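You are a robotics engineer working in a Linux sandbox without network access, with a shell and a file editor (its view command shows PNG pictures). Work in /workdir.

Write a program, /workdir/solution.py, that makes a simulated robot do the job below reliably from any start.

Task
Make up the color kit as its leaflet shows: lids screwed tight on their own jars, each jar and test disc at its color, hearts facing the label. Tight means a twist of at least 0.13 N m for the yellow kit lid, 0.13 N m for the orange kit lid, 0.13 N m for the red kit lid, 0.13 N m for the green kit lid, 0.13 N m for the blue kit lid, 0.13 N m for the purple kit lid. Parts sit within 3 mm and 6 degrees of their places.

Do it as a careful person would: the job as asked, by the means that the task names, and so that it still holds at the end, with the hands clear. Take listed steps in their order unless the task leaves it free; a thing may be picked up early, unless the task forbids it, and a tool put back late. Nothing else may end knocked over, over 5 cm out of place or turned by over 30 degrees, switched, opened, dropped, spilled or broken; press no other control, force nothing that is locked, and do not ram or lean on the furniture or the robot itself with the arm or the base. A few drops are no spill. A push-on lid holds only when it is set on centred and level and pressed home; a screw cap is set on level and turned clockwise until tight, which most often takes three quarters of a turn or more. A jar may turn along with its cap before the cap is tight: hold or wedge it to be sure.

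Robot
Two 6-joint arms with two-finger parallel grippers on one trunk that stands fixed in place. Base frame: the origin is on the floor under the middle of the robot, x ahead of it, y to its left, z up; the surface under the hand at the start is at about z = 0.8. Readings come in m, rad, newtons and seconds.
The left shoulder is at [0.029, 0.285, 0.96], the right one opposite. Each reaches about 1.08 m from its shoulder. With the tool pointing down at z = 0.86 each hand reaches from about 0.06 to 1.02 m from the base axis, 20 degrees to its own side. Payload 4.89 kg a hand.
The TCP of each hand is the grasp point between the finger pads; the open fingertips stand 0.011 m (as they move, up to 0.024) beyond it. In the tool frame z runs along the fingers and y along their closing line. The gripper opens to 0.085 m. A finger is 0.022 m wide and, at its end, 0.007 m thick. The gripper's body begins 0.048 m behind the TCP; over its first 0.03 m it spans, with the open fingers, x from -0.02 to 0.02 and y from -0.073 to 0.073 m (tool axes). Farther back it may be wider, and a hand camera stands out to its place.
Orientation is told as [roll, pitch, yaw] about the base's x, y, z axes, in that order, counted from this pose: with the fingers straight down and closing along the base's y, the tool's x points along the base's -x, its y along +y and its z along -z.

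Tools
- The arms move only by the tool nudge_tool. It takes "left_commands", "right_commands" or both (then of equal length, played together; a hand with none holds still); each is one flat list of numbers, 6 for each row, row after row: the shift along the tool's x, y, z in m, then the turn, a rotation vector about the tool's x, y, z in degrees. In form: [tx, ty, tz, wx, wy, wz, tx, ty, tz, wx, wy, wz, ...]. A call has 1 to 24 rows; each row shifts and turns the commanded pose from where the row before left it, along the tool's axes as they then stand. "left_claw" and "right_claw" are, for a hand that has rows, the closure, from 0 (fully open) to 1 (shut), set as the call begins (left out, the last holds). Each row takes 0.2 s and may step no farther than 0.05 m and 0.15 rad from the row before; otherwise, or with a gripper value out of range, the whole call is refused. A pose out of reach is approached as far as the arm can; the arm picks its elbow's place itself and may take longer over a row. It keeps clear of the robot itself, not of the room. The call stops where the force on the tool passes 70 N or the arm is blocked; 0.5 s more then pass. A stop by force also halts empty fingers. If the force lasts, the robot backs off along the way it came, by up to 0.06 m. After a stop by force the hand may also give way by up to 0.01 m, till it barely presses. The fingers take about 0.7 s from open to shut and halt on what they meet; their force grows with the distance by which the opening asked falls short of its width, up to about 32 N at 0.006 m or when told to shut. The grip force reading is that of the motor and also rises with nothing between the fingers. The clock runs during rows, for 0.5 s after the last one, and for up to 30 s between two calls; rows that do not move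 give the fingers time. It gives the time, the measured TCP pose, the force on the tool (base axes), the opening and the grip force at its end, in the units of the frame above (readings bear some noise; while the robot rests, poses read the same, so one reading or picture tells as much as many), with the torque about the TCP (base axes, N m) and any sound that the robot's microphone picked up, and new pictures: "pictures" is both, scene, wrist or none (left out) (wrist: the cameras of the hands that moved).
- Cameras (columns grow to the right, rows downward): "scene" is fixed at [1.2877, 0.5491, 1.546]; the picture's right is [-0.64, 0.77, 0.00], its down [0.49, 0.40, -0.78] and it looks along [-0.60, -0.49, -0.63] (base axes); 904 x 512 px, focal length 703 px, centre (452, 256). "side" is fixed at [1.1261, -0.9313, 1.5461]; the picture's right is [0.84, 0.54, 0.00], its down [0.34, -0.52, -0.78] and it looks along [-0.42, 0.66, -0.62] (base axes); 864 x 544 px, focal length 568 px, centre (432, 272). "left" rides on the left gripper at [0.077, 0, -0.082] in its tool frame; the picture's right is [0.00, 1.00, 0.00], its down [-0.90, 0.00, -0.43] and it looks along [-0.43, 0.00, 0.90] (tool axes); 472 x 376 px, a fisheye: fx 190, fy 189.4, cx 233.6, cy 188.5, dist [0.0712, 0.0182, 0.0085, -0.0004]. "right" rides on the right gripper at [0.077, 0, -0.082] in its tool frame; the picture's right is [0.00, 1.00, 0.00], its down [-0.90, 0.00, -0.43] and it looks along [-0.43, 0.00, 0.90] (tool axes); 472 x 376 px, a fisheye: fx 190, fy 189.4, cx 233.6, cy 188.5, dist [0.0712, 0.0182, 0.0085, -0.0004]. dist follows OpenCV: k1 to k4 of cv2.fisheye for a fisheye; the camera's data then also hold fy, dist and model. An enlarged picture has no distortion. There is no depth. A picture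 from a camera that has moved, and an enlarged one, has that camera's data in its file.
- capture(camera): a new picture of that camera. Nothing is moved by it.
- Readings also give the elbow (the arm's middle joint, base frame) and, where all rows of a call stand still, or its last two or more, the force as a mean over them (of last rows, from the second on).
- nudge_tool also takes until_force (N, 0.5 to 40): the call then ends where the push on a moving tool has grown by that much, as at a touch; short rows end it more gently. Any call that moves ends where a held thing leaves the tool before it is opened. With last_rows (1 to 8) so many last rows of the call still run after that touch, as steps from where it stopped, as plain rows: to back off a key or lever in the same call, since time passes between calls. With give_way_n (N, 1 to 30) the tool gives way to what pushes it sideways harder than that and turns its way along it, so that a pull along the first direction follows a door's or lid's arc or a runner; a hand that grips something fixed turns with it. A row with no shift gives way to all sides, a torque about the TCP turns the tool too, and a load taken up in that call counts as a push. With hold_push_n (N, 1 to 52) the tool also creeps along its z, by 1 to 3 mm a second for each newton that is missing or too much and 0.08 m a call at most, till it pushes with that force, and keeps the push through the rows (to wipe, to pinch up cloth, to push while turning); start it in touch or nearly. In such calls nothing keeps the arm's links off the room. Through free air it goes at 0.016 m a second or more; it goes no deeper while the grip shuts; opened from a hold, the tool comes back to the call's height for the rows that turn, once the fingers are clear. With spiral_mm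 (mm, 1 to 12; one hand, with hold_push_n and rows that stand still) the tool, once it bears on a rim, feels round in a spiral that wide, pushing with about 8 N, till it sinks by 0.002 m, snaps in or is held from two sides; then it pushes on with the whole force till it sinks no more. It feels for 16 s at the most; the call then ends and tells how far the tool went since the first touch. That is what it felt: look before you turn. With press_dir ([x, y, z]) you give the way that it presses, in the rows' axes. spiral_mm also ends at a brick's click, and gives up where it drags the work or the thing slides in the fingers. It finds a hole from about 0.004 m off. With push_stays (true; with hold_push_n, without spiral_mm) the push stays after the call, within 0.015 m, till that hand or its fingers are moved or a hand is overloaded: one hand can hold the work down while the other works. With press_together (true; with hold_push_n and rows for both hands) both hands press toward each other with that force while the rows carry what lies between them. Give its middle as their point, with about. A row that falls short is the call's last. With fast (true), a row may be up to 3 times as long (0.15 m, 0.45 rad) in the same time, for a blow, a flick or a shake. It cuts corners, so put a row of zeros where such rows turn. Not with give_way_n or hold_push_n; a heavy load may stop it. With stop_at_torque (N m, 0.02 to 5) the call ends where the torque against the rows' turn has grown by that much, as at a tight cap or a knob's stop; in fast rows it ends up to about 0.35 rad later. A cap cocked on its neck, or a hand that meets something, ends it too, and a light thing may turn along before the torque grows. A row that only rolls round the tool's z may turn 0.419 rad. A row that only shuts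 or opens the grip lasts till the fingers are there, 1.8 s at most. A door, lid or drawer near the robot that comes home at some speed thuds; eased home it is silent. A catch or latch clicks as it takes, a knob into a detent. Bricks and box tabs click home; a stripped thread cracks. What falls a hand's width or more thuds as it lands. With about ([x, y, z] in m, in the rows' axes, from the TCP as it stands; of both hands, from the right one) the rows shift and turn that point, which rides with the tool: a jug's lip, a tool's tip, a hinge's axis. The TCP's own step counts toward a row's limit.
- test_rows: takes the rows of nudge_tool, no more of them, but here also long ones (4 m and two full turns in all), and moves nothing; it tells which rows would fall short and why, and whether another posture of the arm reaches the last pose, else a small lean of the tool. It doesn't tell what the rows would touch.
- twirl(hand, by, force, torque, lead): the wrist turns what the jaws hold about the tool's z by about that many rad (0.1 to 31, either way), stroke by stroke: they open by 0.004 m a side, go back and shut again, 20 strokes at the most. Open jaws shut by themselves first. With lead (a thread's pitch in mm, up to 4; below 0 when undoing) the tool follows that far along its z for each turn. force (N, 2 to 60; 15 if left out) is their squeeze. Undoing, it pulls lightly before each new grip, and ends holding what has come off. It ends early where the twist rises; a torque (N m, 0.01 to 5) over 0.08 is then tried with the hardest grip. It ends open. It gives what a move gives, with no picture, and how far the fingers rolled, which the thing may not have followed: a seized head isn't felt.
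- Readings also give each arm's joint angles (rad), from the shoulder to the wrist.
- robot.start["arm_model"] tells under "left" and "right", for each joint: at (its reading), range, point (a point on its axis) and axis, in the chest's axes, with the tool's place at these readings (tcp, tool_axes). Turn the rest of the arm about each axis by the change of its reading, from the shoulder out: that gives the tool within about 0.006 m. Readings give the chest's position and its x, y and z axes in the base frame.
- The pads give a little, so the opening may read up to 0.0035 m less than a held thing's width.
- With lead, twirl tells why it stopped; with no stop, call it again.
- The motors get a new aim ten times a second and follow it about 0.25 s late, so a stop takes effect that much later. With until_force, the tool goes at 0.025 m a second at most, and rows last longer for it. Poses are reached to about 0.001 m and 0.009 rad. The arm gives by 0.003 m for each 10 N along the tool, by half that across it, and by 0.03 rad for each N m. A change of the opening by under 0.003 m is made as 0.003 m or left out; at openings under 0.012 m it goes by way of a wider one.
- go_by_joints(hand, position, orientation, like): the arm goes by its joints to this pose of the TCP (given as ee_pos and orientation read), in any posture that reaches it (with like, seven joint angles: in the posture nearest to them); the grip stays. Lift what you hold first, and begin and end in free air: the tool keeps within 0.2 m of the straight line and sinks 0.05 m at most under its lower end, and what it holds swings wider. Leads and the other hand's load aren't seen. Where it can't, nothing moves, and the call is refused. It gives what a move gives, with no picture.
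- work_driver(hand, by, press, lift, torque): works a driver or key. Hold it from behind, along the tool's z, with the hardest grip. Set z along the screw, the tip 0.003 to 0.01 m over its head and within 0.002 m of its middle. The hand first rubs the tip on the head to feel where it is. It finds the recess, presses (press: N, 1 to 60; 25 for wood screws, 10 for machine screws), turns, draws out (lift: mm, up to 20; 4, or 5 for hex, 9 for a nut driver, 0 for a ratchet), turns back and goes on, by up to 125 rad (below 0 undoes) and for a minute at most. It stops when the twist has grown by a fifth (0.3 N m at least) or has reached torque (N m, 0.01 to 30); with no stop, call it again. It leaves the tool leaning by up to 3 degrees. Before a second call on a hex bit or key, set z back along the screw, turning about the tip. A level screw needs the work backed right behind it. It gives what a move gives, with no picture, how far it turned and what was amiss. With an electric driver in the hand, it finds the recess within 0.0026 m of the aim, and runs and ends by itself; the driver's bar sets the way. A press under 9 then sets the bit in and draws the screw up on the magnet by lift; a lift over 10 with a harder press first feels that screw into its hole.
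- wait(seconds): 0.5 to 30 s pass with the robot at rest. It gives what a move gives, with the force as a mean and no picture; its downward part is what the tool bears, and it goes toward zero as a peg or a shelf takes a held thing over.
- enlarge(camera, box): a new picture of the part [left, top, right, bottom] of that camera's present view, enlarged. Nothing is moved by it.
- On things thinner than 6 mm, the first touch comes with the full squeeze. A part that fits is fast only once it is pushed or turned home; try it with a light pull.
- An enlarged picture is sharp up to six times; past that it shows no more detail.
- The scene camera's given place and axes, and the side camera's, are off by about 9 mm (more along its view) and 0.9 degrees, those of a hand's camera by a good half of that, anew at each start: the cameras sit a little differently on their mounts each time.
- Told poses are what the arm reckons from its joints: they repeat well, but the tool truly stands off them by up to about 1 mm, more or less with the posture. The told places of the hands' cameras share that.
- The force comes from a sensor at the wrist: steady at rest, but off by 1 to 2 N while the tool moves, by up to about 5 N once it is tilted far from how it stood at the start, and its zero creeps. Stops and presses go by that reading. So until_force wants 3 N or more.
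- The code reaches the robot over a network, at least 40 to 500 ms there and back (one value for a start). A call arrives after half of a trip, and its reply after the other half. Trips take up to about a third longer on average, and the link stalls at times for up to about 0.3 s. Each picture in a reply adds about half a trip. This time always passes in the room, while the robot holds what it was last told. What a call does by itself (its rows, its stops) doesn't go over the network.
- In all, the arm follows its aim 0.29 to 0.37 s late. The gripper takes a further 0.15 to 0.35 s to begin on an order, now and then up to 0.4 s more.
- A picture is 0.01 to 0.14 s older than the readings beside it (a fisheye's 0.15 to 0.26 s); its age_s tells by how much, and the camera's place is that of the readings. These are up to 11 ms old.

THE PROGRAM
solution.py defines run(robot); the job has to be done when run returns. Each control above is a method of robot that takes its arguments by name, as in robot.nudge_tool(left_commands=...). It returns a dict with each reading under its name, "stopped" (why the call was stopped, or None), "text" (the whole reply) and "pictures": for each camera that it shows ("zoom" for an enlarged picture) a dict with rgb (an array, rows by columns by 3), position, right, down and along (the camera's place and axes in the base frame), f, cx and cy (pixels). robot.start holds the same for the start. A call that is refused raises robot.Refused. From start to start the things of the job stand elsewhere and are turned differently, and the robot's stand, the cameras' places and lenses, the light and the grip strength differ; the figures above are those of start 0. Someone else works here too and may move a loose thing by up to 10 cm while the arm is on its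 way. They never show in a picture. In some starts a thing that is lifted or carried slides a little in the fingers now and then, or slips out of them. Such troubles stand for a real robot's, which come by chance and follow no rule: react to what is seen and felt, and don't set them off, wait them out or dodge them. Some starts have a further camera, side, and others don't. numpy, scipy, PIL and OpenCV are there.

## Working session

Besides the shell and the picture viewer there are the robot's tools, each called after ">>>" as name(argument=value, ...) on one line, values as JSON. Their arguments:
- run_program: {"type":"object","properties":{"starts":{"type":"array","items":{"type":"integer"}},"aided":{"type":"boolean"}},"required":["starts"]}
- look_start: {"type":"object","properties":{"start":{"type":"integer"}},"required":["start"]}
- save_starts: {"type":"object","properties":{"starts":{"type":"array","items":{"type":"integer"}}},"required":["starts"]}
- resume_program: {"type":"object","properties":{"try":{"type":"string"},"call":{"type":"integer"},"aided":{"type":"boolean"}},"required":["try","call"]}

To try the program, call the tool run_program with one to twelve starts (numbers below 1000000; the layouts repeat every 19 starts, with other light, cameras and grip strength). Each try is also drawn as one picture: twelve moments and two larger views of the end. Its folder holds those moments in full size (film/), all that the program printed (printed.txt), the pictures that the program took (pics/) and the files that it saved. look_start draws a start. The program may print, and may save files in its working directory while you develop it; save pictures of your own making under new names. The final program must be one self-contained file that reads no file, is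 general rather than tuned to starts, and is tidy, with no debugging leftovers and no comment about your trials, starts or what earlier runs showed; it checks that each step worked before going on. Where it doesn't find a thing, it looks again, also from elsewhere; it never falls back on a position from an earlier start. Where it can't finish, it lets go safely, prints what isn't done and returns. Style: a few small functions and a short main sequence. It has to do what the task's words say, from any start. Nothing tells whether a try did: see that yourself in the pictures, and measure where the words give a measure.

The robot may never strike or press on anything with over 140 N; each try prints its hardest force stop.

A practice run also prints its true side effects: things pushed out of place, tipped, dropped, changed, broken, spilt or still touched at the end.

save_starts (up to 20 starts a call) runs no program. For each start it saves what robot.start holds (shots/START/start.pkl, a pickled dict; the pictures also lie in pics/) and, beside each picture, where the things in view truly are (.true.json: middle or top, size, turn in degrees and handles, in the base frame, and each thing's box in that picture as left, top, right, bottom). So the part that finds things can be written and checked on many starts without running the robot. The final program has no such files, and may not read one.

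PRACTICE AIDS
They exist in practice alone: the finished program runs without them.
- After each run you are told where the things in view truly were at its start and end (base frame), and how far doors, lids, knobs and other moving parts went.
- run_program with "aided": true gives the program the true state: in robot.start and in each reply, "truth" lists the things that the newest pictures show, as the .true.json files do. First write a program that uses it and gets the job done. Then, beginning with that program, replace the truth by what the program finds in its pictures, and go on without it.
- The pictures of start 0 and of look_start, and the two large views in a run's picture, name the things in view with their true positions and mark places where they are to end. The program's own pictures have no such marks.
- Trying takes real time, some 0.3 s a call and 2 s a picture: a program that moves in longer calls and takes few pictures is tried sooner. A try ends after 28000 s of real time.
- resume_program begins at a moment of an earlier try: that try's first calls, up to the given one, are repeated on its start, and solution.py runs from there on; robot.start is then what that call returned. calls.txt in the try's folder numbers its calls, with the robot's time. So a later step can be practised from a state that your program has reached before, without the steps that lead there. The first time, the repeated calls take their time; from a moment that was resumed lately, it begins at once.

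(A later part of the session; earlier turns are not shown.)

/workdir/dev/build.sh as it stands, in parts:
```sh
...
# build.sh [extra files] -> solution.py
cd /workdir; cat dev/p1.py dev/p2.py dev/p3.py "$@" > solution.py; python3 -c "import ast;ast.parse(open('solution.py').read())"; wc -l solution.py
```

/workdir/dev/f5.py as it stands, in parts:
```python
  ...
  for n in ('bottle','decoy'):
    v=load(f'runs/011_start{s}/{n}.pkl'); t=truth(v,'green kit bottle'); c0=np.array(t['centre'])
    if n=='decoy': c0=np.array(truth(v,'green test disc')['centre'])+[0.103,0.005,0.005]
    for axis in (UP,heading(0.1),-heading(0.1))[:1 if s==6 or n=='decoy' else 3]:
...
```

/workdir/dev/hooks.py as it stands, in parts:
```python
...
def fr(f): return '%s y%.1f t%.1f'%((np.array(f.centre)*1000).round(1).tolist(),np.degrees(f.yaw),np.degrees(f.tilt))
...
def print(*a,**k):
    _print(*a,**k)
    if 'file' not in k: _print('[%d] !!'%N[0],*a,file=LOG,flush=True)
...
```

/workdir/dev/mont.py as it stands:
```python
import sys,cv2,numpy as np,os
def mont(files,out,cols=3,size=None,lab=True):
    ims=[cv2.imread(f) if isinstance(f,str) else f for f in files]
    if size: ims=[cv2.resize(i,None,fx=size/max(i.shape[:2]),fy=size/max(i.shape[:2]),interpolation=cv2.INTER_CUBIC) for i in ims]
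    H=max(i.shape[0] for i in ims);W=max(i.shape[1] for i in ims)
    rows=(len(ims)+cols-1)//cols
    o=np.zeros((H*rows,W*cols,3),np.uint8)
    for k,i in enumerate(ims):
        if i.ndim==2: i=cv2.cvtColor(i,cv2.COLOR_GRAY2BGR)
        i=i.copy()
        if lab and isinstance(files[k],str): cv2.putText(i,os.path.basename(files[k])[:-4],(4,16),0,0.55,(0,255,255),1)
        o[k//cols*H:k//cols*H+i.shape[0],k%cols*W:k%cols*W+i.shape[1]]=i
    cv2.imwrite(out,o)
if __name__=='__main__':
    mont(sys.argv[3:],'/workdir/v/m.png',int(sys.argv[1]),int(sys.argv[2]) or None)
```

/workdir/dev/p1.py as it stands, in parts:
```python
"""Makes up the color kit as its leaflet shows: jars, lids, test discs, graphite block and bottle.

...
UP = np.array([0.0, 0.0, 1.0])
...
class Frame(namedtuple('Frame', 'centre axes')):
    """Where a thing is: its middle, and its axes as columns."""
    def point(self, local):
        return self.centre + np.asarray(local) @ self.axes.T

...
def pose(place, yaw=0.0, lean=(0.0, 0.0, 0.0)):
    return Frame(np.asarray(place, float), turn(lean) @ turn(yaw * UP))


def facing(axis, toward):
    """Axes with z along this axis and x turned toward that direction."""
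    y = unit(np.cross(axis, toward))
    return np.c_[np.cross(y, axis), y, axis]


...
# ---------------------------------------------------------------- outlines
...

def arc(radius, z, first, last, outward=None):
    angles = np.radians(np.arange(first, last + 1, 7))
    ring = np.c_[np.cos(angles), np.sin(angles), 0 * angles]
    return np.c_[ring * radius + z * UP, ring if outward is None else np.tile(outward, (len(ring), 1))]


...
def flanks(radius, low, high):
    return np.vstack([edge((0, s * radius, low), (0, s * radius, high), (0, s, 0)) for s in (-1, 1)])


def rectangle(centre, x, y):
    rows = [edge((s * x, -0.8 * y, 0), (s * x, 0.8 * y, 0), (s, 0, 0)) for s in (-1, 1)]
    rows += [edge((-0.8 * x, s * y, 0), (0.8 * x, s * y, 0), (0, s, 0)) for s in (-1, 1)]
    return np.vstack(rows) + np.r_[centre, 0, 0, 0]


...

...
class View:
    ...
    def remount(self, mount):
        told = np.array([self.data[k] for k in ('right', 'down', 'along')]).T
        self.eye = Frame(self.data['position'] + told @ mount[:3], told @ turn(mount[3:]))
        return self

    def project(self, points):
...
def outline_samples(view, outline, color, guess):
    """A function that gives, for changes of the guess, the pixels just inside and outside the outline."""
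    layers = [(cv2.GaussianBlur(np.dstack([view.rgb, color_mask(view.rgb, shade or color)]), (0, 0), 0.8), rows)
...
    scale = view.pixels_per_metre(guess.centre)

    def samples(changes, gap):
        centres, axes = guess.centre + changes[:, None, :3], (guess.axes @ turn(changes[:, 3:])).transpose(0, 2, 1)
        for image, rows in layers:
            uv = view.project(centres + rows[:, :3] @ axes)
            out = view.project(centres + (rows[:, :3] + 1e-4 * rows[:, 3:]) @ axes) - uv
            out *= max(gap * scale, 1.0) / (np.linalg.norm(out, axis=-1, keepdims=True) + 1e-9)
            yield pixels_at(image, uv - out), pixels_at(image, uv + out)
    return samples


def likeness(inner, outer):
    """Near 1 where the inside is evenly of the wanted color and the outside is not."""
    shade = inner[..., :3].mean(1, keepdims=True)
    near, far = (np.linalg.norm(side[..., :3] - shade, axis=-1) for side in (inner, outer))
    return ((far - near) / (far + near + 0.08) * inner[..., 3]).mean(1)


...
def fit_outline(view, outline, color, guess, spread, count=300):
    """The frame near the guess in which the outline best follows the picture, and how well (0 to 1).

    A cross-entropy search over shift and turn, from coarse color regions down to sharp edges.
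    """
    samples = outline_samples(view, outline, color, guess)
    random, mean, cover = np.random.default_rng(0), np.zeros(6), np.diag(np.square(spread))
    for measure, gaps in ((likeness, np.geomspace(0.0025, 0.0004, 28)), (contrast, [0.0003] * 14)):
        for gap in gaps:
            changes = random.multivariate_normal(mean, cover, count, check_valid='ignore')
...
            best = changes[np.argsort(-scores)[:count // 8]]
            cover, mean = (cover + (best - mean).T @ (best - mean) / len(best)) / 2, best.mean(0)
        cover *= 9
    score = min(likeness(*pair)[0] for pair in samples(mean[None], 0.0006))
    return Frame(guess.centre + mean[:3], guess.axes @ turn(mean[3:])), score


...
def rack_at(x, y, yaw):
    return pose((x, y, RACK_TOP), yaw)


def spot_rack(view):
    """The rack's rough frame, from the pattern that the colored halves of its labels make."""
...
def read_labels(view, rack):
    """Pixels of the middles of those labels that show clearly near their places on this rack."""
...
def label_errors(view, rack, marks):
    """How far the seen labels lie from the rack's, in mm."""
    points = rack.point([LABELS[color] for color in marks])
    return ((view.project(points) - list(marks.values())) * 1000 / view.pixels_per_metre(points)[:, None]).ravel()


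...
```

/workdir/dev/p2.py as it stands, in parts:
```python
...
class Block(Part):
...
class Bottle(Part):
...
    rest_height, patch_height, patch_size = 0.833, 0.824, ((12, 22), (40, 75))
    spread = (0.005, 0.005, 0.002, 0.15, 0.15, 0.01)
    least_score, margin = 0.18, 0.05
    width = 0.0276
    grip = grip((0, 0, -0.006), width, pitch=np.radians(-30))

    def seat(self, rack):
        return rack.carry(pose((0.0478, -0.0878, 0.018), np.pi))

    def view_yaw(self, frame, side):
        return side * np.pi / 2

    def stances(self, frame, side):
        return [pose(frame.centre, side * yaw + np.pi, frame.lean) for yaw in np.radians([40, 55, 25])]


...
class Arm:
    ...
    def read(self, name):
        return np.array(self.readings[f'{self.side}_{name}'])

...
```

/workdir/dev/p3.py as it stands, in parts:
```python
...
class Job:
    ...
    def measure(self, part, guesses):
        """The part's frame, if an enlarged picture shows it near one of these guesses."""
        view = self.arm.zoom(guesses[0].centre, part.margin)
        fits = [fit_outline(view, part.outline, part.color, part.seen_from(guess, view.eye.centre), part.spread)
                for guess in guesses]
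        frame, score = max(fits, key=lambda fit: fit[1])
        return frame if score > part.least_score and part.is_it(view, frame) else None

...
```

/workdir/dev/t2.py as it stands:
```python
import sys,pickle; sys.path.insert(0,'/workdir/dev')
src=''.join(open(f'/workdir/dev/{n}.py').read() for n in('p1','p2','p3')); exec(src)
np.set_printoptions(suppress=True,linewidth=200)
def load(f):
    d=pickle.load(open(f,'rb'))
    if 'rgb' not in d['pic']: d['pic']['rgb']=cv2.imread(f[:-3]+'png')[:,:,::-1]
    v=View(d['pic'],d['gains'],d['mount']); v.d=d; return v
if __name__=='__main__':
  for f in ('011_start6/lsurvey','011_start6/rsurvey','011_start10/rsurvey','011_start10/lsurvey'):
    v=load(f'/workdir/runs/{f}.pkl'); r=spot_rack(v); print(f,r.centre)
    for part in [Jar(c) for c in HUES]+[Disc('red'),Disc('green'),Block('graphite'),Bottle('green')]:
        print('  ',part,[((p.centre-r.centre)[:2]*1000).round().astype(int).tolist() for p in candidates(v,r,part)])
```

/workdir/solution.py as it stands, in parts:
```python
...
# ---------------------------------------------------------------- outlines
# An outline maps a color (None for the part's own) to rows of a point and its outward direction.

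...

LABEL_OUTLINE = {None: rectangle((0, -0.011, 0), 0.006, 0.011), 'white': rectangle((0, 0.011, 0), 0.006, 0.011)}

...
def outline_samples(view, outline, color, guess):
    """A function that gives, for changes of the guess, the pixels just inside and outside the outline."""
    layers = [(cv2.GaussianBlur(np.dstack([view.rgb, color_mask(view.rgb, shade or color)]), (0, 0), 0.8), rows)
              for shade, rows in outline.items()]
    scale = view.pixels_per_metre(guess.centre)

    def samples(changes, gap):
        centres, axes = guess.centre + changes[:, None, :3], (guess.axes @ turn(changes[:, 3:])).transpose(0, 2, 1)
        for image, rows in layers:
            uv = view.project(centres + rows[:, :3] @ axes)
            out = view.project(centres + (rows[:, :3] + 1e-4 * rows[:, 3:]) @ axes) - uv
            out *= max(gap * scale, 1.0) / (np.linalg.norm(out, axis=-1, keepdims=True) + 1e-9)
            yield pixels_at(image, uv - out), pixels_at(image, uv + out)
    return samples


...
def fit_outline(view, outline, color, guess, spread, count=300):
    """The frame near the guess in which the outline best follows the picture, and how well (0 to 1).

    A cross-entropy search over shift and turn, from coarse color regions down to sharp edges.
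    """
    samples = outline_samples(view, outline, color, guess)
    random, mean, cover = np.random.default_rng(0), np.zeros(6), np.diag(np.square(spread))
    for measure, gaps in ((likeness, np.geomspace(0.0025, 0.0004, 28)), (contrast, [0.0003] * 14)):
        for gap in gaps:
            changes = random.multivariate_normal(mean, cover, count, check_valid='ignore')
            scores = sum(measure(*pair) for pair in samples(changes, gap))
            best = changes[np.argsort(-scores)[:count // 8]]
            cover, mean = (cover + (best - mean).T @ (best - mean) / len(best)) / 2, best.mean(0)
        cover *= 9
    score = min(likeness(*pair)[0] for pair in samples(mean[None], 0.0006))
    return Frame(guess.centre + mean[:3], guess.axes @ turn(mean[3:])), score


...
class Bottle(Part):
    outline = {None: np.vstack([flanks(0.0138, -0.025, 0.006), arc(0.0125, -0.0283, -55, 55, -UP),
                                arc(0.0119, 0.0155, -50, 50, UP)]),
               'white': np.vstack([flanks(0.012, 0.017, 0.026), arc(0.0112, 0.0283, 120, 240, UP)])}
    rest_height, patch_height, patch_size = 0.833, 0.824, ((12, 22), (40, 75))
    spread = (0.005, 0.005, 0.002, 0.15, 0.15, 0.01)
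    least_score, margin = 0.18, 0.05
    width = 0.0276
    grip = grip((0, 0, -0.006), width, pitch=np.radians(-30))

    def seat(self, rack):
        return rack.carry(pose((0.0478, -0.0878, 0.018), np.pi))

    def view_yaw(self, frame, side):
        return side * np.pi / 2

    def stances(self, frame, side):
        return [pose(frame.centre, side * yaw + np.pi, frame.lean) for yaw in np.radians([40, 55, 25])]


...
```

View /workdir/v/m.png

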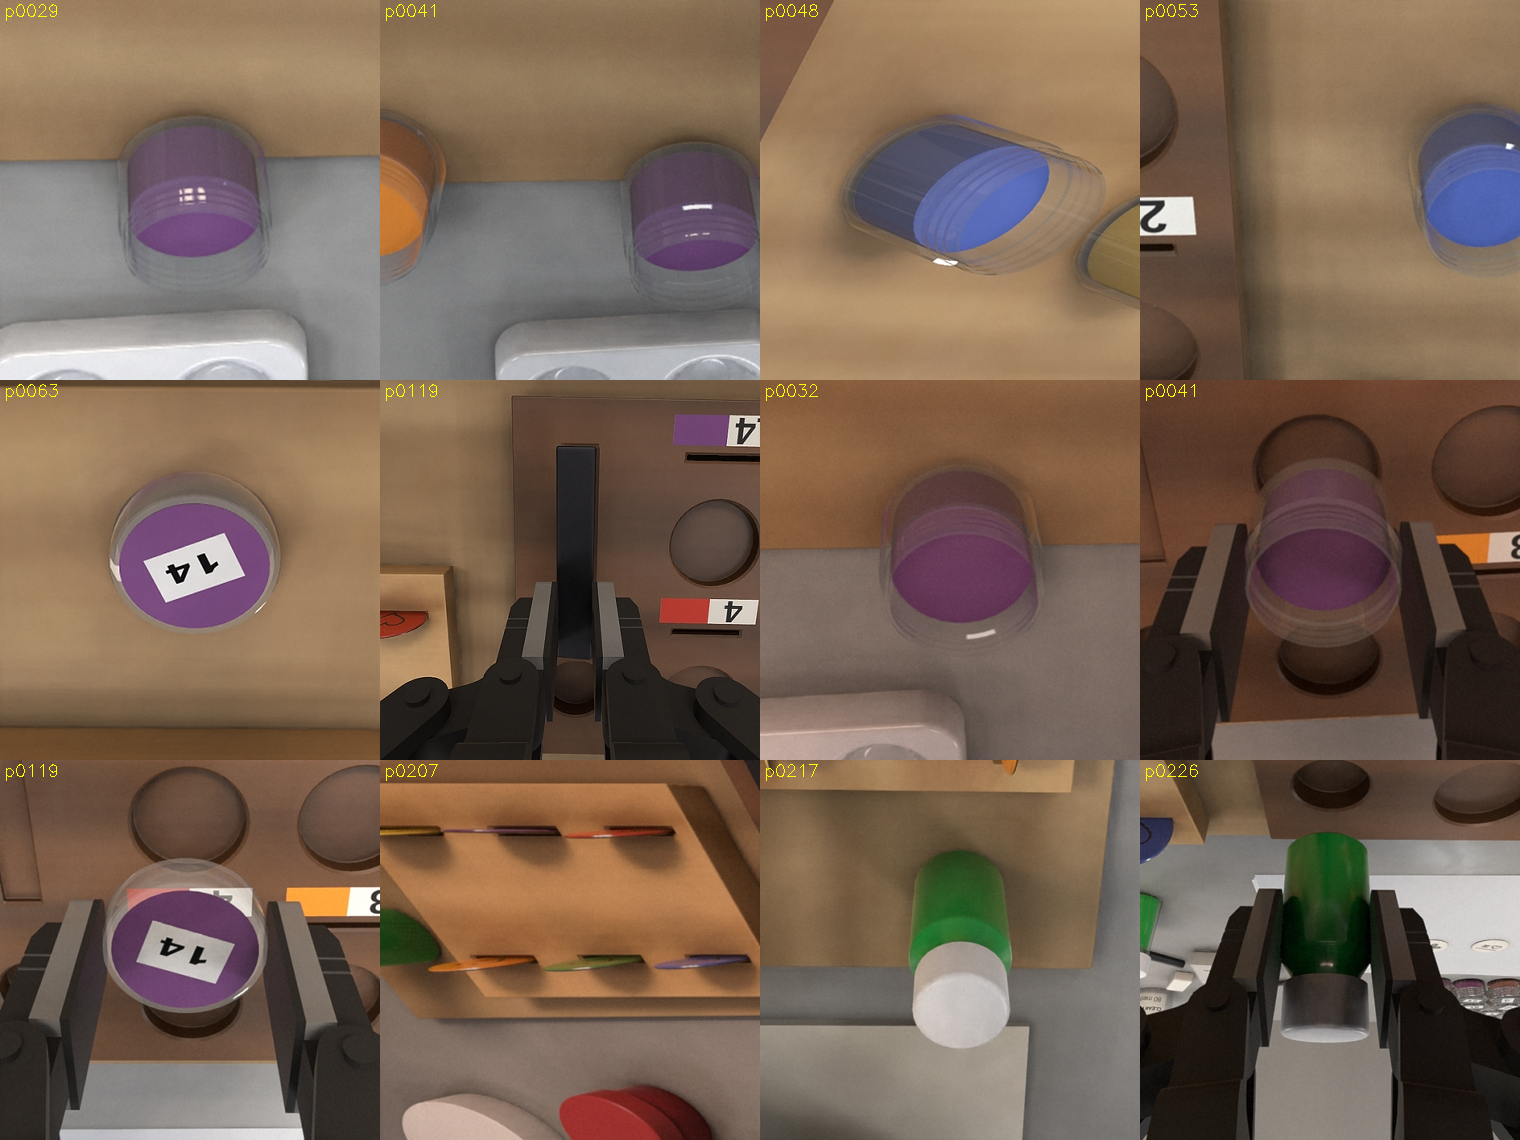

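```bash
cd /workdir; python3 - <<'E'
s=open('dev/p1.py').read()
s=s.replace("""            scores = sum(measure(*pair) for pair in samples(changes, gap))
""","""            scores = np.mean([measure(*pair) for pair in samples(changes, gap)], 0)
            scores -= 0.001 * np.square(changes / np.maximum(spread, 1e-6)).sum(1)
""")
s=s.replace("for shade, rows in outline.items()]","for shade, rows in outline]")
s=s.replace("LABEL_OUTLINE = {None: rectangle((0, -0.011, 0), 0.006, 0.011), 'white': rectangle((0, 0.011, 0), 0.006, 0.011)}","LABEL_OUTLINE = [(None, rectangle((0, -0.011, 0), 0.006, 0.011)), ('white', rectangle((0, 0.011, 0), 0.006, 0.011))]")
s=s.replace("# An outline maps a color (None for the part's own) to rows of a point and its outward direction.","# An outline lists pieces: a color (None for the part's own), and rows of a point and its outward direction.")
open('dev/p1.py','w').write(s)
import re
s=open('dev/p2.py').read()
s=re.sub(r"outline = \{None: (.*)\}\n",r"outline = [(None, \1)]\n",s)
a=s.index("    outline = {None: np.vstack([flanks(0.0138"); b=s.index("    rest_height, patch_height, patch_size = 0.833")
s=s[:a]+"""    outline = [(None, np.vstack([flanks(0.0138, -0.025, 0.006), arc(0.0125, -0.0283, -55, 55, -UP)])),
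               (None, arc(0.0119, 0.0155, -50, 50, UP)),
               ('white', np.vstack([flanks(0.012, 0.017, 0.026), arc(0.0112, 0.0283, 120, 240, UP)]))]
"""+s[b:]
open('dev/p2.py','w').write(s)
E
cat > dev/t4.py <<'E'
from t2 import *
import glob,os
from mont import mont
R='/workdir/runs/'
def tr(v,n): return ([t for t in v.d['readings'].get('truth',[]) if t['name']==n]+[None])[0]
def gauge(files):
    V=[load(f).remount(np.zeros(6)) for f in files]; S=[(v,read_labels(v,spot_rack(v))) for v in V]
    t=tr(V[0],'color kit rack'); yaw=np.radians(t['yaw']+90)
    def e(x): return np.concatenate([label_errors(v.remount(x[2:]),rack_at(x[0],x[1],yaw),m) for v,m in S if m])
    f=least_squares(e,np.r_[t['centre'][:2],np.zeros(6)],x_scale=0.01); return f.x[2:],f.x[:2]-t['centre'][:2]
def draw(v,outline,f):
    im=np.ascontiguousarray((v.rgb[:,:,::-1]*255).astype(np.uint8))
    for _,rows in outline:
        for p in v.project(f.point(rows[:,:3])): cv2.circle(im,tuple(int(q) for q in p*16),20,(0,255,255),-1,cv2.LINE_AA,4)
    return im
if not os.path.exists('/workdir/v/gauge.pkl'):
    G={}
    for s in(0,6):
        P=sorted(glob.glob(R+f'012_start{s}/p00*.pkl'))
        for side in('right','left'):
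            G[f'012_start{s}',side]=gauge([f for f in P if int(f[-8:-4])<=25 and (lambda d:d['side']==side and 'dist' not in d['pic'])(pickle.load(open(f,'rb')))])
    for s,a in((0,'l'),(6,'l'),(6,'r'),(10,'l'),(10,'r')): G[f'011_start{s}',{'l':'left','r':'right'}[a]]=gauge([R+f'011_start{s}/{a}cal{k}.pkl' for k in range(4)])
    pickle.dump(G,open('/workdir/v/gauge.pkl','wb'))
    for k in G: print(k,(G[k][0]*1000).round(1),(G[k][1]*1000).round(1))
G=pickle.load(open('/workdir/v/gauge.pkl','rb'))
def get(f):
    v=load(R+f+'.pkl'); k=(f.split('/')[0],v.d['side'])
    return v.remount(G[k][0]) if k in G else v
def jarset():
    out=[(f'012_start0/p00{n}',c) for n,c in((29,'purple'),(36,'purple'),(41,'purple'),(48,'blue'))]+[(f'012_start6/p00{n}',c) for n,c in((29,'purple'),(32,'purple'),(41,'purple'),(47,'purple'),(89,'blue'))]
    for f in sorted(glob.glob(R+'011_start*/lthing*.pkl')):
        c=f.split('_')[-1][:-4]; v=load(f); t=tr(v,c+' kit jar')
        if t and np.linalg.norm(v.project(np.array(t['centre']))-236)<70: out.append((f[len(R):-4],c))
    return out
if __name__=='__main__':
    A=(None,arc(0.0158,0.0022,105,255)); C=(None,arc(0.0163,0.014,-42,42))
    B=(None,np.vstack([flanks(0.0158,-0.011,0.001),arc(0.0158,-0.012,-70,70)]))
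    ims=[]
    for f,c in jarset():
        v=get(f); t=tr(v,c+' kit jar'); c0=np.array(t['centre']); row=[]
        for O in ([A,B],[A,B,C],[(None,np.vstack([A[1],C[1]])),B]):
            g=Frame(c0+[0.004,-0.004,0.002],facing(UP,v.eye.centre-c0)); fr,s=fit_outline(v,O,c,g,(0.004,0.004,0.0015,0.15,0.15,0.01))
            row.append('%s t%4.1f s%.2f'%(' '.join('%5.1f'%x for x in (fr.centre-c0)*1000),np.degrees(fr.tilt),s))
        print('%-28s %2d'%(f[4:],t['tilt']),' | '.join(row)); ims.append(draw(v,O,fr))
    mont(ims[:20],'/workdir/v/m.png',5,300)
E
cd dev; python3 t4.py
```

```text
('012_start0', 'right') [  1.7   2.   -2.6 -14.9  -5.6   1.3] [0.4 0.3]
('012_start0', 'left') [ 0.   2.1 -8.1  0.8  7.  11.5] [0.5 0. ]
('012_start6', 'right') [ 0.8 -2.2  0.6  5.5 -8.  -7.9] [-0.5  0.8]
('012_start6', 'left') [ 0.9 -0.3 -4.9 -4.8  8.8 13. ] [0.  1.2]
('011_start0', 'left') [-0.5  2.  -8.  -0.7  9.6 12.1] [0.5 0. ]
('011_start6', 'left') [ 0.8 -0.5 -4.9 -5.   9.3 12.8] [-0.1  1.3]
('011_start6', 'right') [ 0.9 -2.8  0.3  2.7 -8.  -9. ] [-0.4  0.9]
('011_start10', 'left') [ 0.   1.5  3.6  0.1  7.1 -3.1] [0.8 0.1]
('011_start10', 'right') [ 7.  -1.1 -3.2  8.5  5.7 -1.3] [ 0.6 -0.7]
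start0/p0029                 19  -2.6  -0.4   3.9 t16.6 s0.03 |  -2.7  -0.4   4.5 t18.2 s0.02 |  -2.9  -0.4   4.7 t18.2 s0.02
start0/p0036                 19  -3.4  -6.0   6.1 t17.9 s0.02 |  -3.5  -4.9   1.4 t20.2 s-0.01 |  -6.1  -8.7   3.9 t16.8 s0.00
start0/p0041                 19  -2.5  -0.5   3.0 t16.6 s0.02 |  -2.6  -0.5   3.5 t17.9 s0.02 |  -2.8  -0.6   3.7 t17.9 s0.02
start0/p0048                  0  -0.8  -3.5   4.6 t 2.1 s0.01 |  -1.3  -5.1   2.5 t17.8 s0.00 |  -1.3  -4.9   2.4 t17.8 s0.00
start6/p0029                  0  -2.6   0.0   3.6 t 2.3 s0.01 |  -4.4  -0.4   4.6 t12.4 s0.00 |  -2.5   0.1   3.8 t 0.3 s0.01
start6/p0032                  0  -2.1   0.5   3.3 t 1.6 s0.02 |  -3.7   0.4   3.5 t12.8 s0.01 |  -2.1   0.5   3.5 t 0.3 s0.02
start6/p0041                  1   1.7  -0.7   1.0 t13.6 s0.00 |  -1.2   1.1   2.6 t 1.6 s0.00 |  -1.8   1.2  -1.3 t 8.8 s0.00
start6/p0047                  1   0.8  -1.6   0.6 t16.0 s0.00 |  -1.8   0.9   2.1 t 1.7 s0.00 |  -1.9   0.9   2.2 t 1.7 s0.00
start6/p0089                  0  -1.7   1.2   2.5 t 1.7 s-0.00 |  -1.3   1.2   2.5 t 0.5 s-0.01 |  -1.4   1.2   2.7 t 0.6 s-0.01
start0/lthing0_purple        19  -1.0  -0.0   2.7 t17.4 s0.03 |  -0.9  -0.0   2.7 t18.5 s0.03 |  -1.0  -0.0   2.9 t18.5 s0.03
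start0/lthing10_yellow        0  -1.2   0.3   4.1 t45.4 s0.46 |  -1.7   0.4   3.5 t 7.9 s0.12 |  -0.4   0.4   2.6 t 0.4 s0.10
start0/lthing2_blue           0  -1.8   0.1   4.7 t45.4 s0.47 |  -2.0   0.1   3.5 t 7.6 s0.03 |  -0.5   0.1   2.1 t 0.4 s-0.01
start0/lthing5_green         12  -1.6   0.2   3.4 t10.0 s0.02 |  -1.3   0.2   3.4 t12.2 s0.03 |  -1.4   0.2   3.6 t12.2 s0.02
start0/lthing7_red            0  -1.6   0.2   4.3 t46.2 s0.46 |  -0.2   0.2   1.6 t 0.4 s-0.01 |  -0.2   0.2   1.7 t 0.4 s-0.01
start0/lthing9_orange         0  -1.7   0.3   4.8 t45.4 s0.49 |  -1.8   0.3   3.4 t 7.5 s0.01 |  -0.4   0.3   2.4 t 0.5 s-0.01
start10/lthing0_purple        0  -1.4   0.3   5.2 t46.3 s0.32 |  -1.0   0.3   3.1 t 7.0 s-0.01 |  -2.1   0.3   4.5 t33.8 s0.14
start10/lthing10_yellow       0  -0.6   0.0   3.2 t46.5 s0.39 |  -1.3   0.2   2.8 t 7.9 s0.05 |   0.2   0.1   1.7 t 0.8 s0.03
start10/lthing2_blue          0  -2.6   0.1   4.9 t35.3 s0.32 |  -1.6   0.2   3.5 t 7.6 s0.03 |  -0.0   0.2   2.3 t 0.5 s-0.01
start10/lthing4_green         0  -2.2  -0.3   4.9 t45.0 s0.36 |  -0.6  -0.4   1.9 t 0.6 s-0.01 |  -0.7  -0.4   2.0 t 0.6 s-0.01
start10/lthing6_red           0  -1.2   0.1   4.6 t47.1 s0.41 |   0.3   0.1   1.9 t 0.8 s0.01 |   0.3   0.1   2.0 t 0.8 s0.01
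start10/lthing8_orange       20  -0.6   0.4   3.2 t18.4 s0.04 |  -0.6   0.4   3.6 t19.8 s0.04 |  -0.7   0.4   3.6 t19.8 s0.04
start6/lthing0_purple         0  -2.2   1.0   3.9 t48.0 s0.32 |  -1.4   1.1   2.3 t 0.6 s-0.03 |  -1.4   1.1   2.3 t 0.5 s-0.03
start6/lthing2_blue           0  -2.4   1.2   4.4 t47.8 s0.44 |  -2.8   1.3   3.6 t 7.4 s0.00 |  -1.3   1.3   2.3 t 0.5 s-0.02
start6/lthing4_green          0  -2.8   0.9   4.8 t47.9 s0.36 |  -1.4   0.8   2.1 t 0.4 s0.02 |  -1.4   0.8   2.2 t 0.4 s0.02
start6/lthing6_red            0  -2.5   0.7   4.2 t48.2 s0.39 |  -1.4   0.7   2.0 t 0.6 s-0.01 |  -1.5   0.7   2.1 t 0.6 s-0.01
start6/lthing8_orange        20  -1.6   1.7   2.7 t18.0 s0.04 |  -1.8   1.8   3.5 t19.8 s0.03 |  -1.8   1.8   3.6 t19.8 s0.03
start6/lthing9_yellow         0  -2.0   0.9   4.2 t48.3 s0.45 |  -2.5   0.9   3.2 t 8.7 s0.08 |  -0.8   0.9   1.8 t 0.4 s0.07
```

View /workdir/v/m.png

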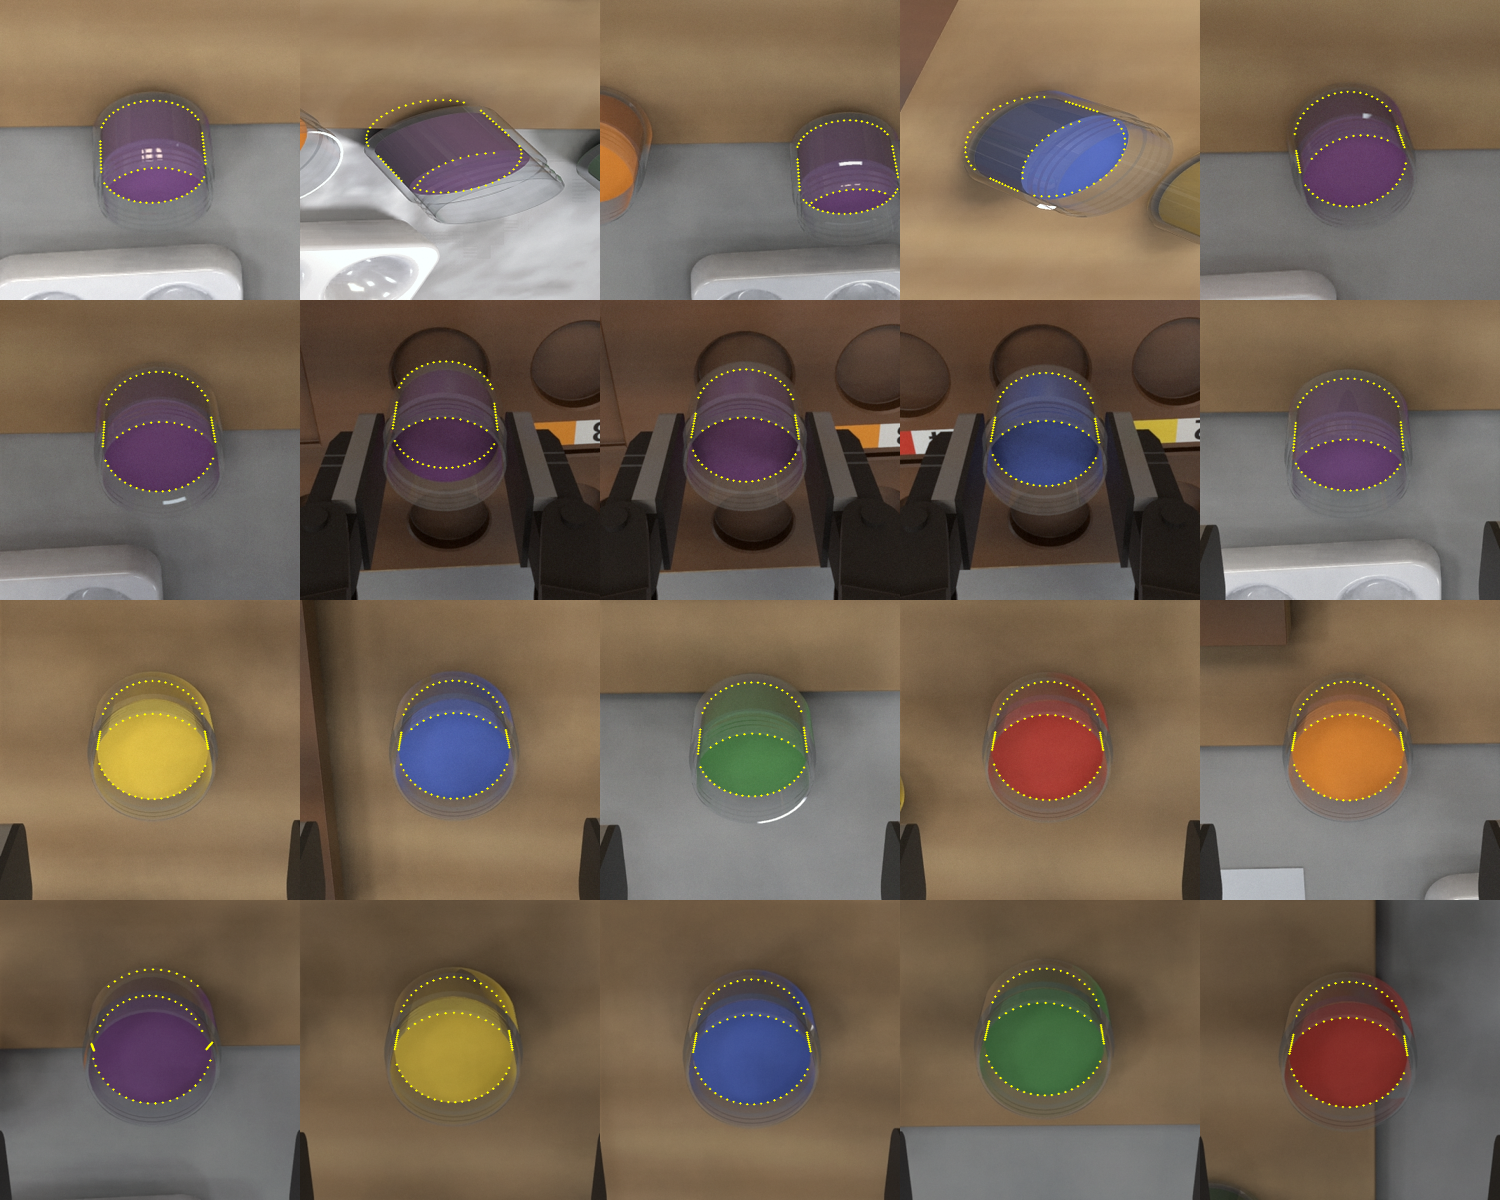

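```bash
cd /workdir/dev; cat > t5.py <<'E'
from t4 import *
SP=(0.004,0.004,0.0015,0.15,0.15,0.01)
def rep(fr,c0,s): return '%s t%4.1f s%.2f'%(' '.join('%5.1f'%x for x in (fr.centre-c0)*1000),np.degrees(fr.tilt),s)
for f,c in jarset()[:18]:
    v=get(f); t=tr(v,c+' kit jar'); c0=np.array(t['centre']); row=[]
    for O in ([(None,np.vstack([arc(0.0158,0.0022,110,250),arc(0.0163,0.014,-59.5,60)]))],[(None,arc(0.0158,0.0022,110,250)),(None,arc(0.0163,0.014,-56,56))]):
        g=Frame(c0+[0.004,-0.004,0.002],facing(UP,v.eye.centre-c0)); fr,s=fit_outline(v,O,c,g,SP); row.append(rep(fr,c0,s))
    print('%-24s %2d'%(f[4:],t['tilt']),' | '.join(row))
ims=[]
body=(None,np.vstack([flanks(0.0138,-0.025,0.006),arc(0.0125,-0.0283,-56,56,-UP)]))
neck=(None,arc(0.0119,0.0155,-49,50,UP)); top=('white',arc(0.0112,0.0283,110,250))
for f in ('011_start6/bottle','012_start6/p0214','012_start6/p0217','012_start6/p0226','012_start6/p0234','011_start6/decoy','011_start10/decoy','012_start6/p0193'):
    v=get(f); c0=np.array(tr(v,'green kit bottle')['centre']); row=[]
    if 'decoy' in f: c0=np.array(tr(v,'green test disc')['centre'])+[0.103,0.005,0.005]
    if '0193' in f: c0=np.array([0.712,-0.275,0.83])
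    for O in ([body],[body,top],[(None,np.vstack([body[1],neck[1]])),top]):
        g=Frame(c0+[0.003,-0.003,0.001],facing(UP,v.eye.centre-c0)); fr,s=fit_outline(v,O,'green',g,SP); row.append(rep(fr,c0,s))
    print('%-20s'%f[4:],' | '.join(row)); ims.append(draw(v,O,fr))
for f in ('012_start0/p0110','012_start0/p0119','012_start0/p0125','012_start6/p0177'):
    v=get(f); t=tr(v,'graphite block'); c0=np.array(t['centre']); row=[]
    for sp in((0.004,0.004,0.001,0.02,0.02,0.1),(0.003,0.001,0.001,0.02,0.1,0.02)):
        g=pose(c0+[0.003,-0.001,0.001],np.radians(t['yaw']+90)); fr,s=fit_outline(v,Block.outline,'graphite',g,sp); row.append(rep(fr,c0,s))
    print('%-20s'%f[4:],t['tilt'],' | '.join(row)); ims.append(draw(v,Block.outline,fr))
mont(ims,'/workdir/v/m.png',4,380)
E
python3 t5.py
```

```text
start0/p0029             19  -1.1  -0.3   2.2 t18.0 s0.45 |  -4.6  -1.1   3.0 t 2.0 s0.33
start0/p0036             19  -1.2  -4.2  -0.2 t16.6 s0.30 |  -1.3  -4.7   0.0 t17.1 s0.25
start0/p0041             19  -1.3  -0.3   1.9 t17.9 s0.36 |  -5.0  -2.0   2.7 t 7.0 s0.26
start0/p0048              0  -1.0  -7.5   3.8 t17.0 s0.37 |  -0.8  -6.9   3.4 t17.2 s0.36
start6/p0029              0  -1.1   0.5   1.9 t 0.1 s0.46 |  -2.6   0.0   2.1 t13.2 s0.30
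start6/p0032              0  -0.3   0.6   1.4 t 0.8 s0.46 |  -5.0   0.4   5.1 t12.0 s0.18
start6/p0041              1   1.0   1.7  -5.2 t 8.7 s0.20 |   0.8   1.1   0.3 t 0.9 s0.19
start6/p0047              1   0.0   0.8  -0.1 t 0.7 s0.22 |  -0.0   0.8  -0.0 t 0.7 s0.19
start6/p0089              0   0.7   1.1   0.2 t 0.6 s0.30 |   0.9   1.1  -0.1 t 0.8 s0.34
start0/lthing0_purple    19   0.5  -0.0   0.2 t17.8 s0.52 |   0.1  -0.0   0.9 t18.0 s0.42
start0/lthing10_yellow    0   0.2   0.3   1.6 t 0.2 s0.62 |   0.5   0.3   1.0 t 0.3 s0.56
start0/lthing2_blue       0   0.2   0.1   0.9 t 0.2 s0.56 |   0.1   0.1   1.1 t 0.1 s0.49
start0/lthing5_green     12  -0.1   0.2   1.3 t11.8 s0.52 |   0.2   0.2   0.7 t11.5 s0.49
start0/lthing7_red        0   0.5   0.1   0.4 t 0.3 s0.60 |   0.6   0.1   0.2 t 0.4 s0.57
start0/lthing9_orange     0   0.0   0.3   1.6 t 0.3 s0.57 |   0.3   0.3   1.1 t 0.1 s0.59
start10/lthing0_purple    0   0.9   0.3   1.1 t 0.2 s0.42 |   1.3   0.3   0.3 t 0.2 s0.42
start10/lthing10_yellow   0   0.7   0.1   0.8 t 0.5 s0.58 |   1.0   0.1   0.3 t 0.3 s0.52
start10/lthing2_blue      0   0.3   0.2   1.6 t 0.2 s0.52 |   0.7   0.2   1.0 t 0.1 s0.45
start6/bottle         -0.5   1.2   3.8 t27.3 s0.21 |  -0.5   2.2   3.8 t 4.8 s0.09 |  -0.6   3.0   2.2 t 1.4 s0.22
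start6/p0214           2.5  -5.9  -2.9 t16.8 s0.12 |  -0.1  -0.8   4.7 t 9.5 s0.18 |  -1.6   2.9   3.0 t 2.0 s0.20
start6/p0217          -0.6   1.3   2.9 t29.3 s0.20 |  -0.7   0.2   2.6 t 8.2 s0.16 |  -0.6   2.6   1.5 t 1.3 s0.20
start6/p0226           4.0  -0.1  -3.1 t 4.4 s0.25 |  -1.1   0.8  -0.4 t 2.5 s0.21 |  -0.8   0.8  -0.3 t 1.1 s0.15
start6/p0234          -0.3  -0.7   4.8 t 3.3 s0.13 |  -0.3  -2.8   5.9 t 6.8 s0.13 |   0.1   1.2   0.8 t 4.0 s0.28
start6/decoy          -0.3   7.2   0.7 t30.5 s0.12 |  -5.1   3.8  -0.2 t29.3 s0.05 |  -3.9   6.0   1.2 t30.0 s0.03
start10/decoy          6.4  -0.9  -0.4 t32.6 s0.06 |  -3.3   0.2   1.9 t21.8 s0.00 |   6.7   0.7   0.1 t29.1 s0.01
start6/p0193           7.3   3.0  -1.0 t14.5 s0.14 |   1.4   1.1   1.5 t13.5 s0.00 |   7.2   2.6   0.3 t11.4 s0.09
start0/p0110         0   0.7   1.3   0.8 t 0.5 s0.56 |   0.7   1.2   0.7 t 0.4 s0.56
start0/p0119         8   0.1   0.7   0.9 t 1.1 s0.31 |   0.1   0.7   0.4 t 1.9 s0.30
start0/p0125         8   0.4   0.5  -0.3 t 0.7 s0.20 |   0.1   0.2   2.0 t 3.2 s0.21
start6/p0177         5   0.7   2.0  -0.8 t 0.7 s0.25 |   0.2  -1.2   0.8 t 3.8 s0.29
```

View /workdir/v/m.png

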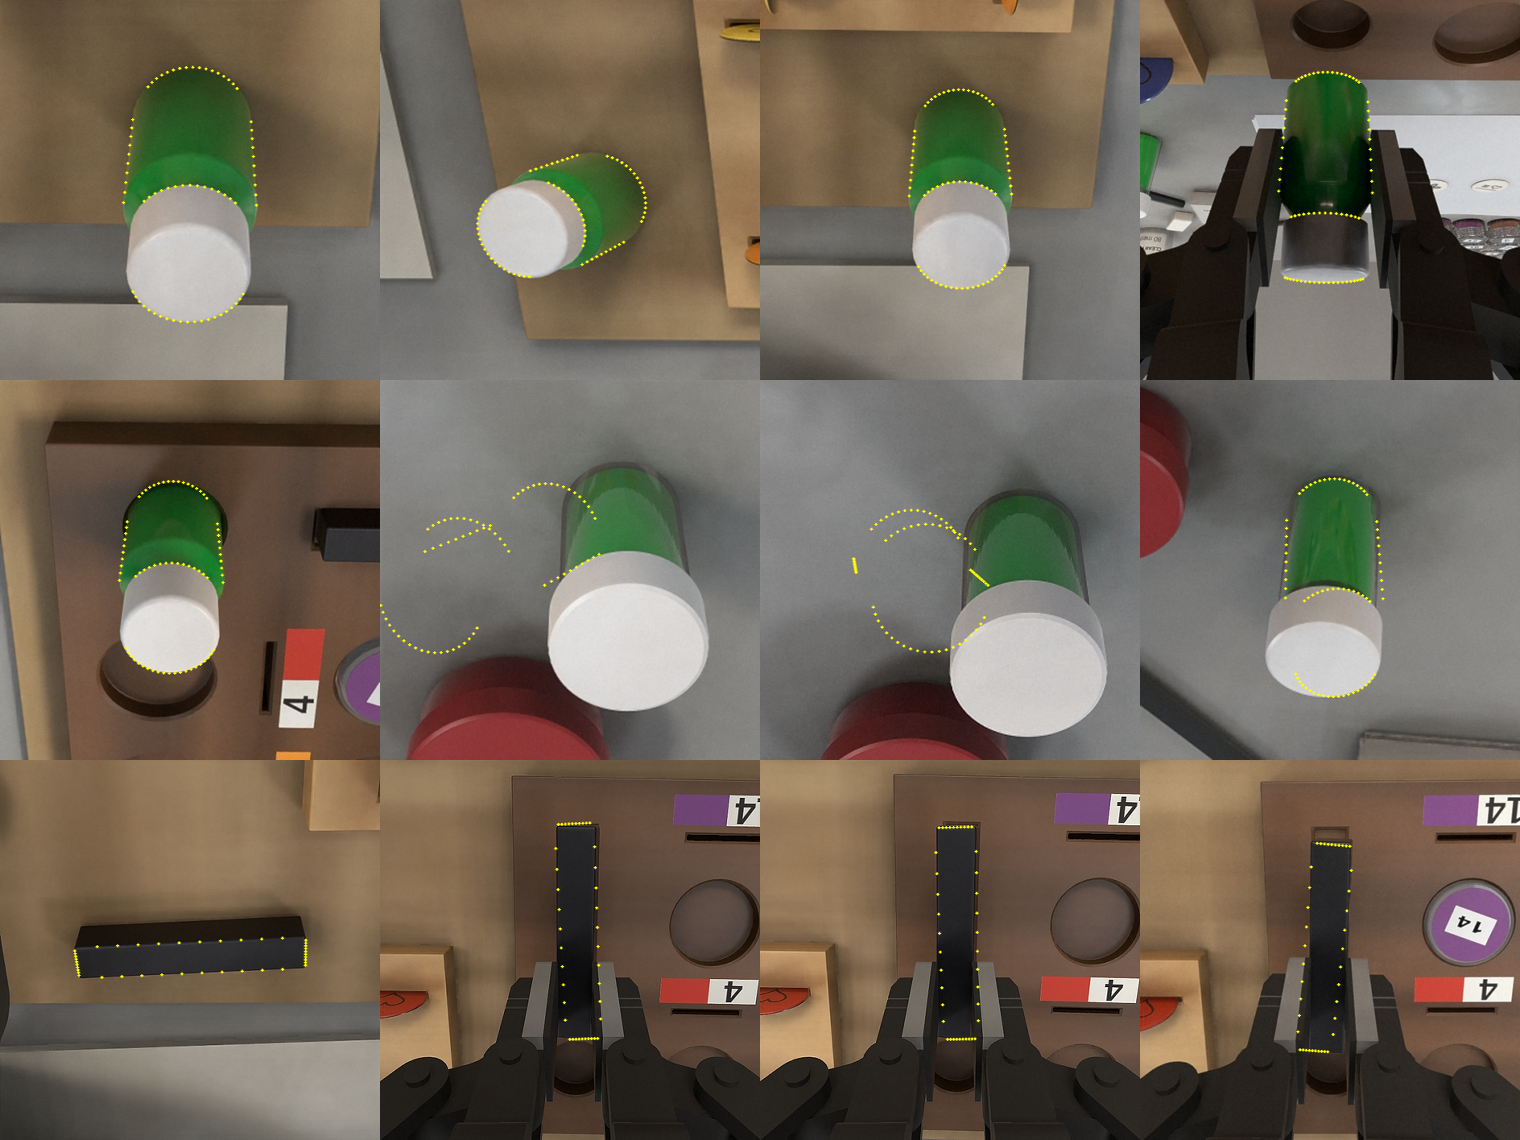

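```bash
cd /workdir/dev; cat k2.py | cut -c1-220; cat > t6.py <<'E'
from t4 import *
SP=(0.004,0.004,0.0015,0.15,0.15,0.01)
O=[(None,flanks(0.0136,-0.022,0.004)),(None,arc(0.0125,-0.0283,-49,50,-UP)),(None,arc(0.0119,0.0155,-49,50,UP)),('white',arc(0.0112,0.0283,110,250))]
for f in ('011_start6/bottle','012_start6/p0214','012_start6/p0217','012_start6/p0226','012_start6/p0234','011_start6/decoy','011_start10/decoy','012_start6/p0193','012_start6/p0200'):
    v=get(f); c0=np.array(tr(v,'green kit bottle')['centre']); row=[]
    if 'decoy' in f: c0=np.array(tr(v,'green test disc')['centre'])+[0.118,0.003,0.005]
    if '0193' in f or '0200' in f: c0=np.array([0.718,-0.275,0.83])
    g=Frame(c0+[0.003,-0.003,0.001],facing(UP,v.eye.centre-c0)); fr,s=fit_outline(v,O,'green',g,SP)
    print('%-20s'%f[4:],((fr.centre-c0)*1000).round(1),np.degrees(fr.tilt).round(1),np.round([likeness(*p)[0] for p in outline_samples(v,O,'green',fr)(np.zeros((1,6)),0.0006)],2),np.round([likeness(*p)[0] for p in outline_samples(v,O,'green',fr)(np.zeros((1,6)),0.0012)],2))
E
python3 t6.py
```

```text
from kin import *
d=np.radians
racks=[(0.527,-0.05),(0.677,0.1),(0.683,0.0),(0.5,0.054)]
def worst(rel,yaw,lean,op,back=(0,0.015,0.03,0.06,0.1)):
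    ax=tool_axes(yaw,lean)
    return min((int(c.split()[0]),c.split()[1]) for r in racks for b in back for c in [clearance(r,np.array(rel)-b*ax[:,2],yaw,lean,op,tip=0.022)])
for off in (0,0.015):
  for ly in (6,10,14):
    print('block off',off,'y',ly,[(lx,worst((-0.04+off,-0.352,0.808),0,np.array([-d(ly),d(lx),0]),0.026)) for lx in (0,8,15)])
for a,h in ((25,135),(30,135),(30,150),(35,135)):
    l=lean_to(UP*np.cos(d(a))+heading(d(h))*np.sin(d(a)))
    print('bottle',a,h,[worst((x,-0.358,0.826),d(h-180),l,0.045,(0,0.04,0.1)) for x in (0.03,0.06,0.105)])
for a,ly in ((30,0),(40,0),(45,0),(35,10)):
    print('lying',a,ly,[worst((0.14,-0.346,0.806),d(y),np.array([-d(ly),-d(a),0]),0.045,(0,0.04,0.1)) for y in (0,180)])
for l in ((0,0),(0,-10),(-10,0),(-10,-10)):
    print('disc',l,[worst((0.071,-0.283,0.83),d(y),np.array([d(l[0]),d(l[1]),0]),0.014,(0,0.04)) for y in (-90,90)])
start6/bottle        [-0.4  2.9  2.1] 1.4 [0.2  0.37 0.79 0.79] [0.38 0.54 0.8  0.8 ]
start6/p0214         [-1.5  2.2  5.6] 3.3 [0.1  0.05 0.8  0.79] [0.25 0.1  0.82 0.86]
start6/p0217         [-0.5  2.6  1.5] 1.4 [0.2  0.33 0.79 0.64] [0.38 0.52 0.81 0.62]
start6/p0226         [-1.   0.9 -0.3] 1.0 [0.13 0.47 0.05 0.57] [0.1  0.5  0.05 0.73]
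start6/p0234         [-0.5  1.4  0.7] 4.1 [0.24 0.15 0.74 0.87] [0.39 0.47 0.75 0.89]
start6/decoy         [ 7.5  1.2 -1.7] 2.3 [0.   0.23 0.   0.61] [-0.01  0.28  0.    0.75]
start10/decoy        [13.6 -6.2 -0.6] 2.8 [-0.    0.3   0.    0.59] [-0.03  0.34  0.    0.73]
start6/p0193         [-3.2  0.7  3.6] 12.1 [-0.01  0.38  0.08  0.53] [0.07 0.42 0.28 0.64]
start6/p0200         [10.  -3.5 -5.7] 12.6 [-0.02  0.38  0.1   0.23] [-0.01  0.52  0.45  0.55]
```

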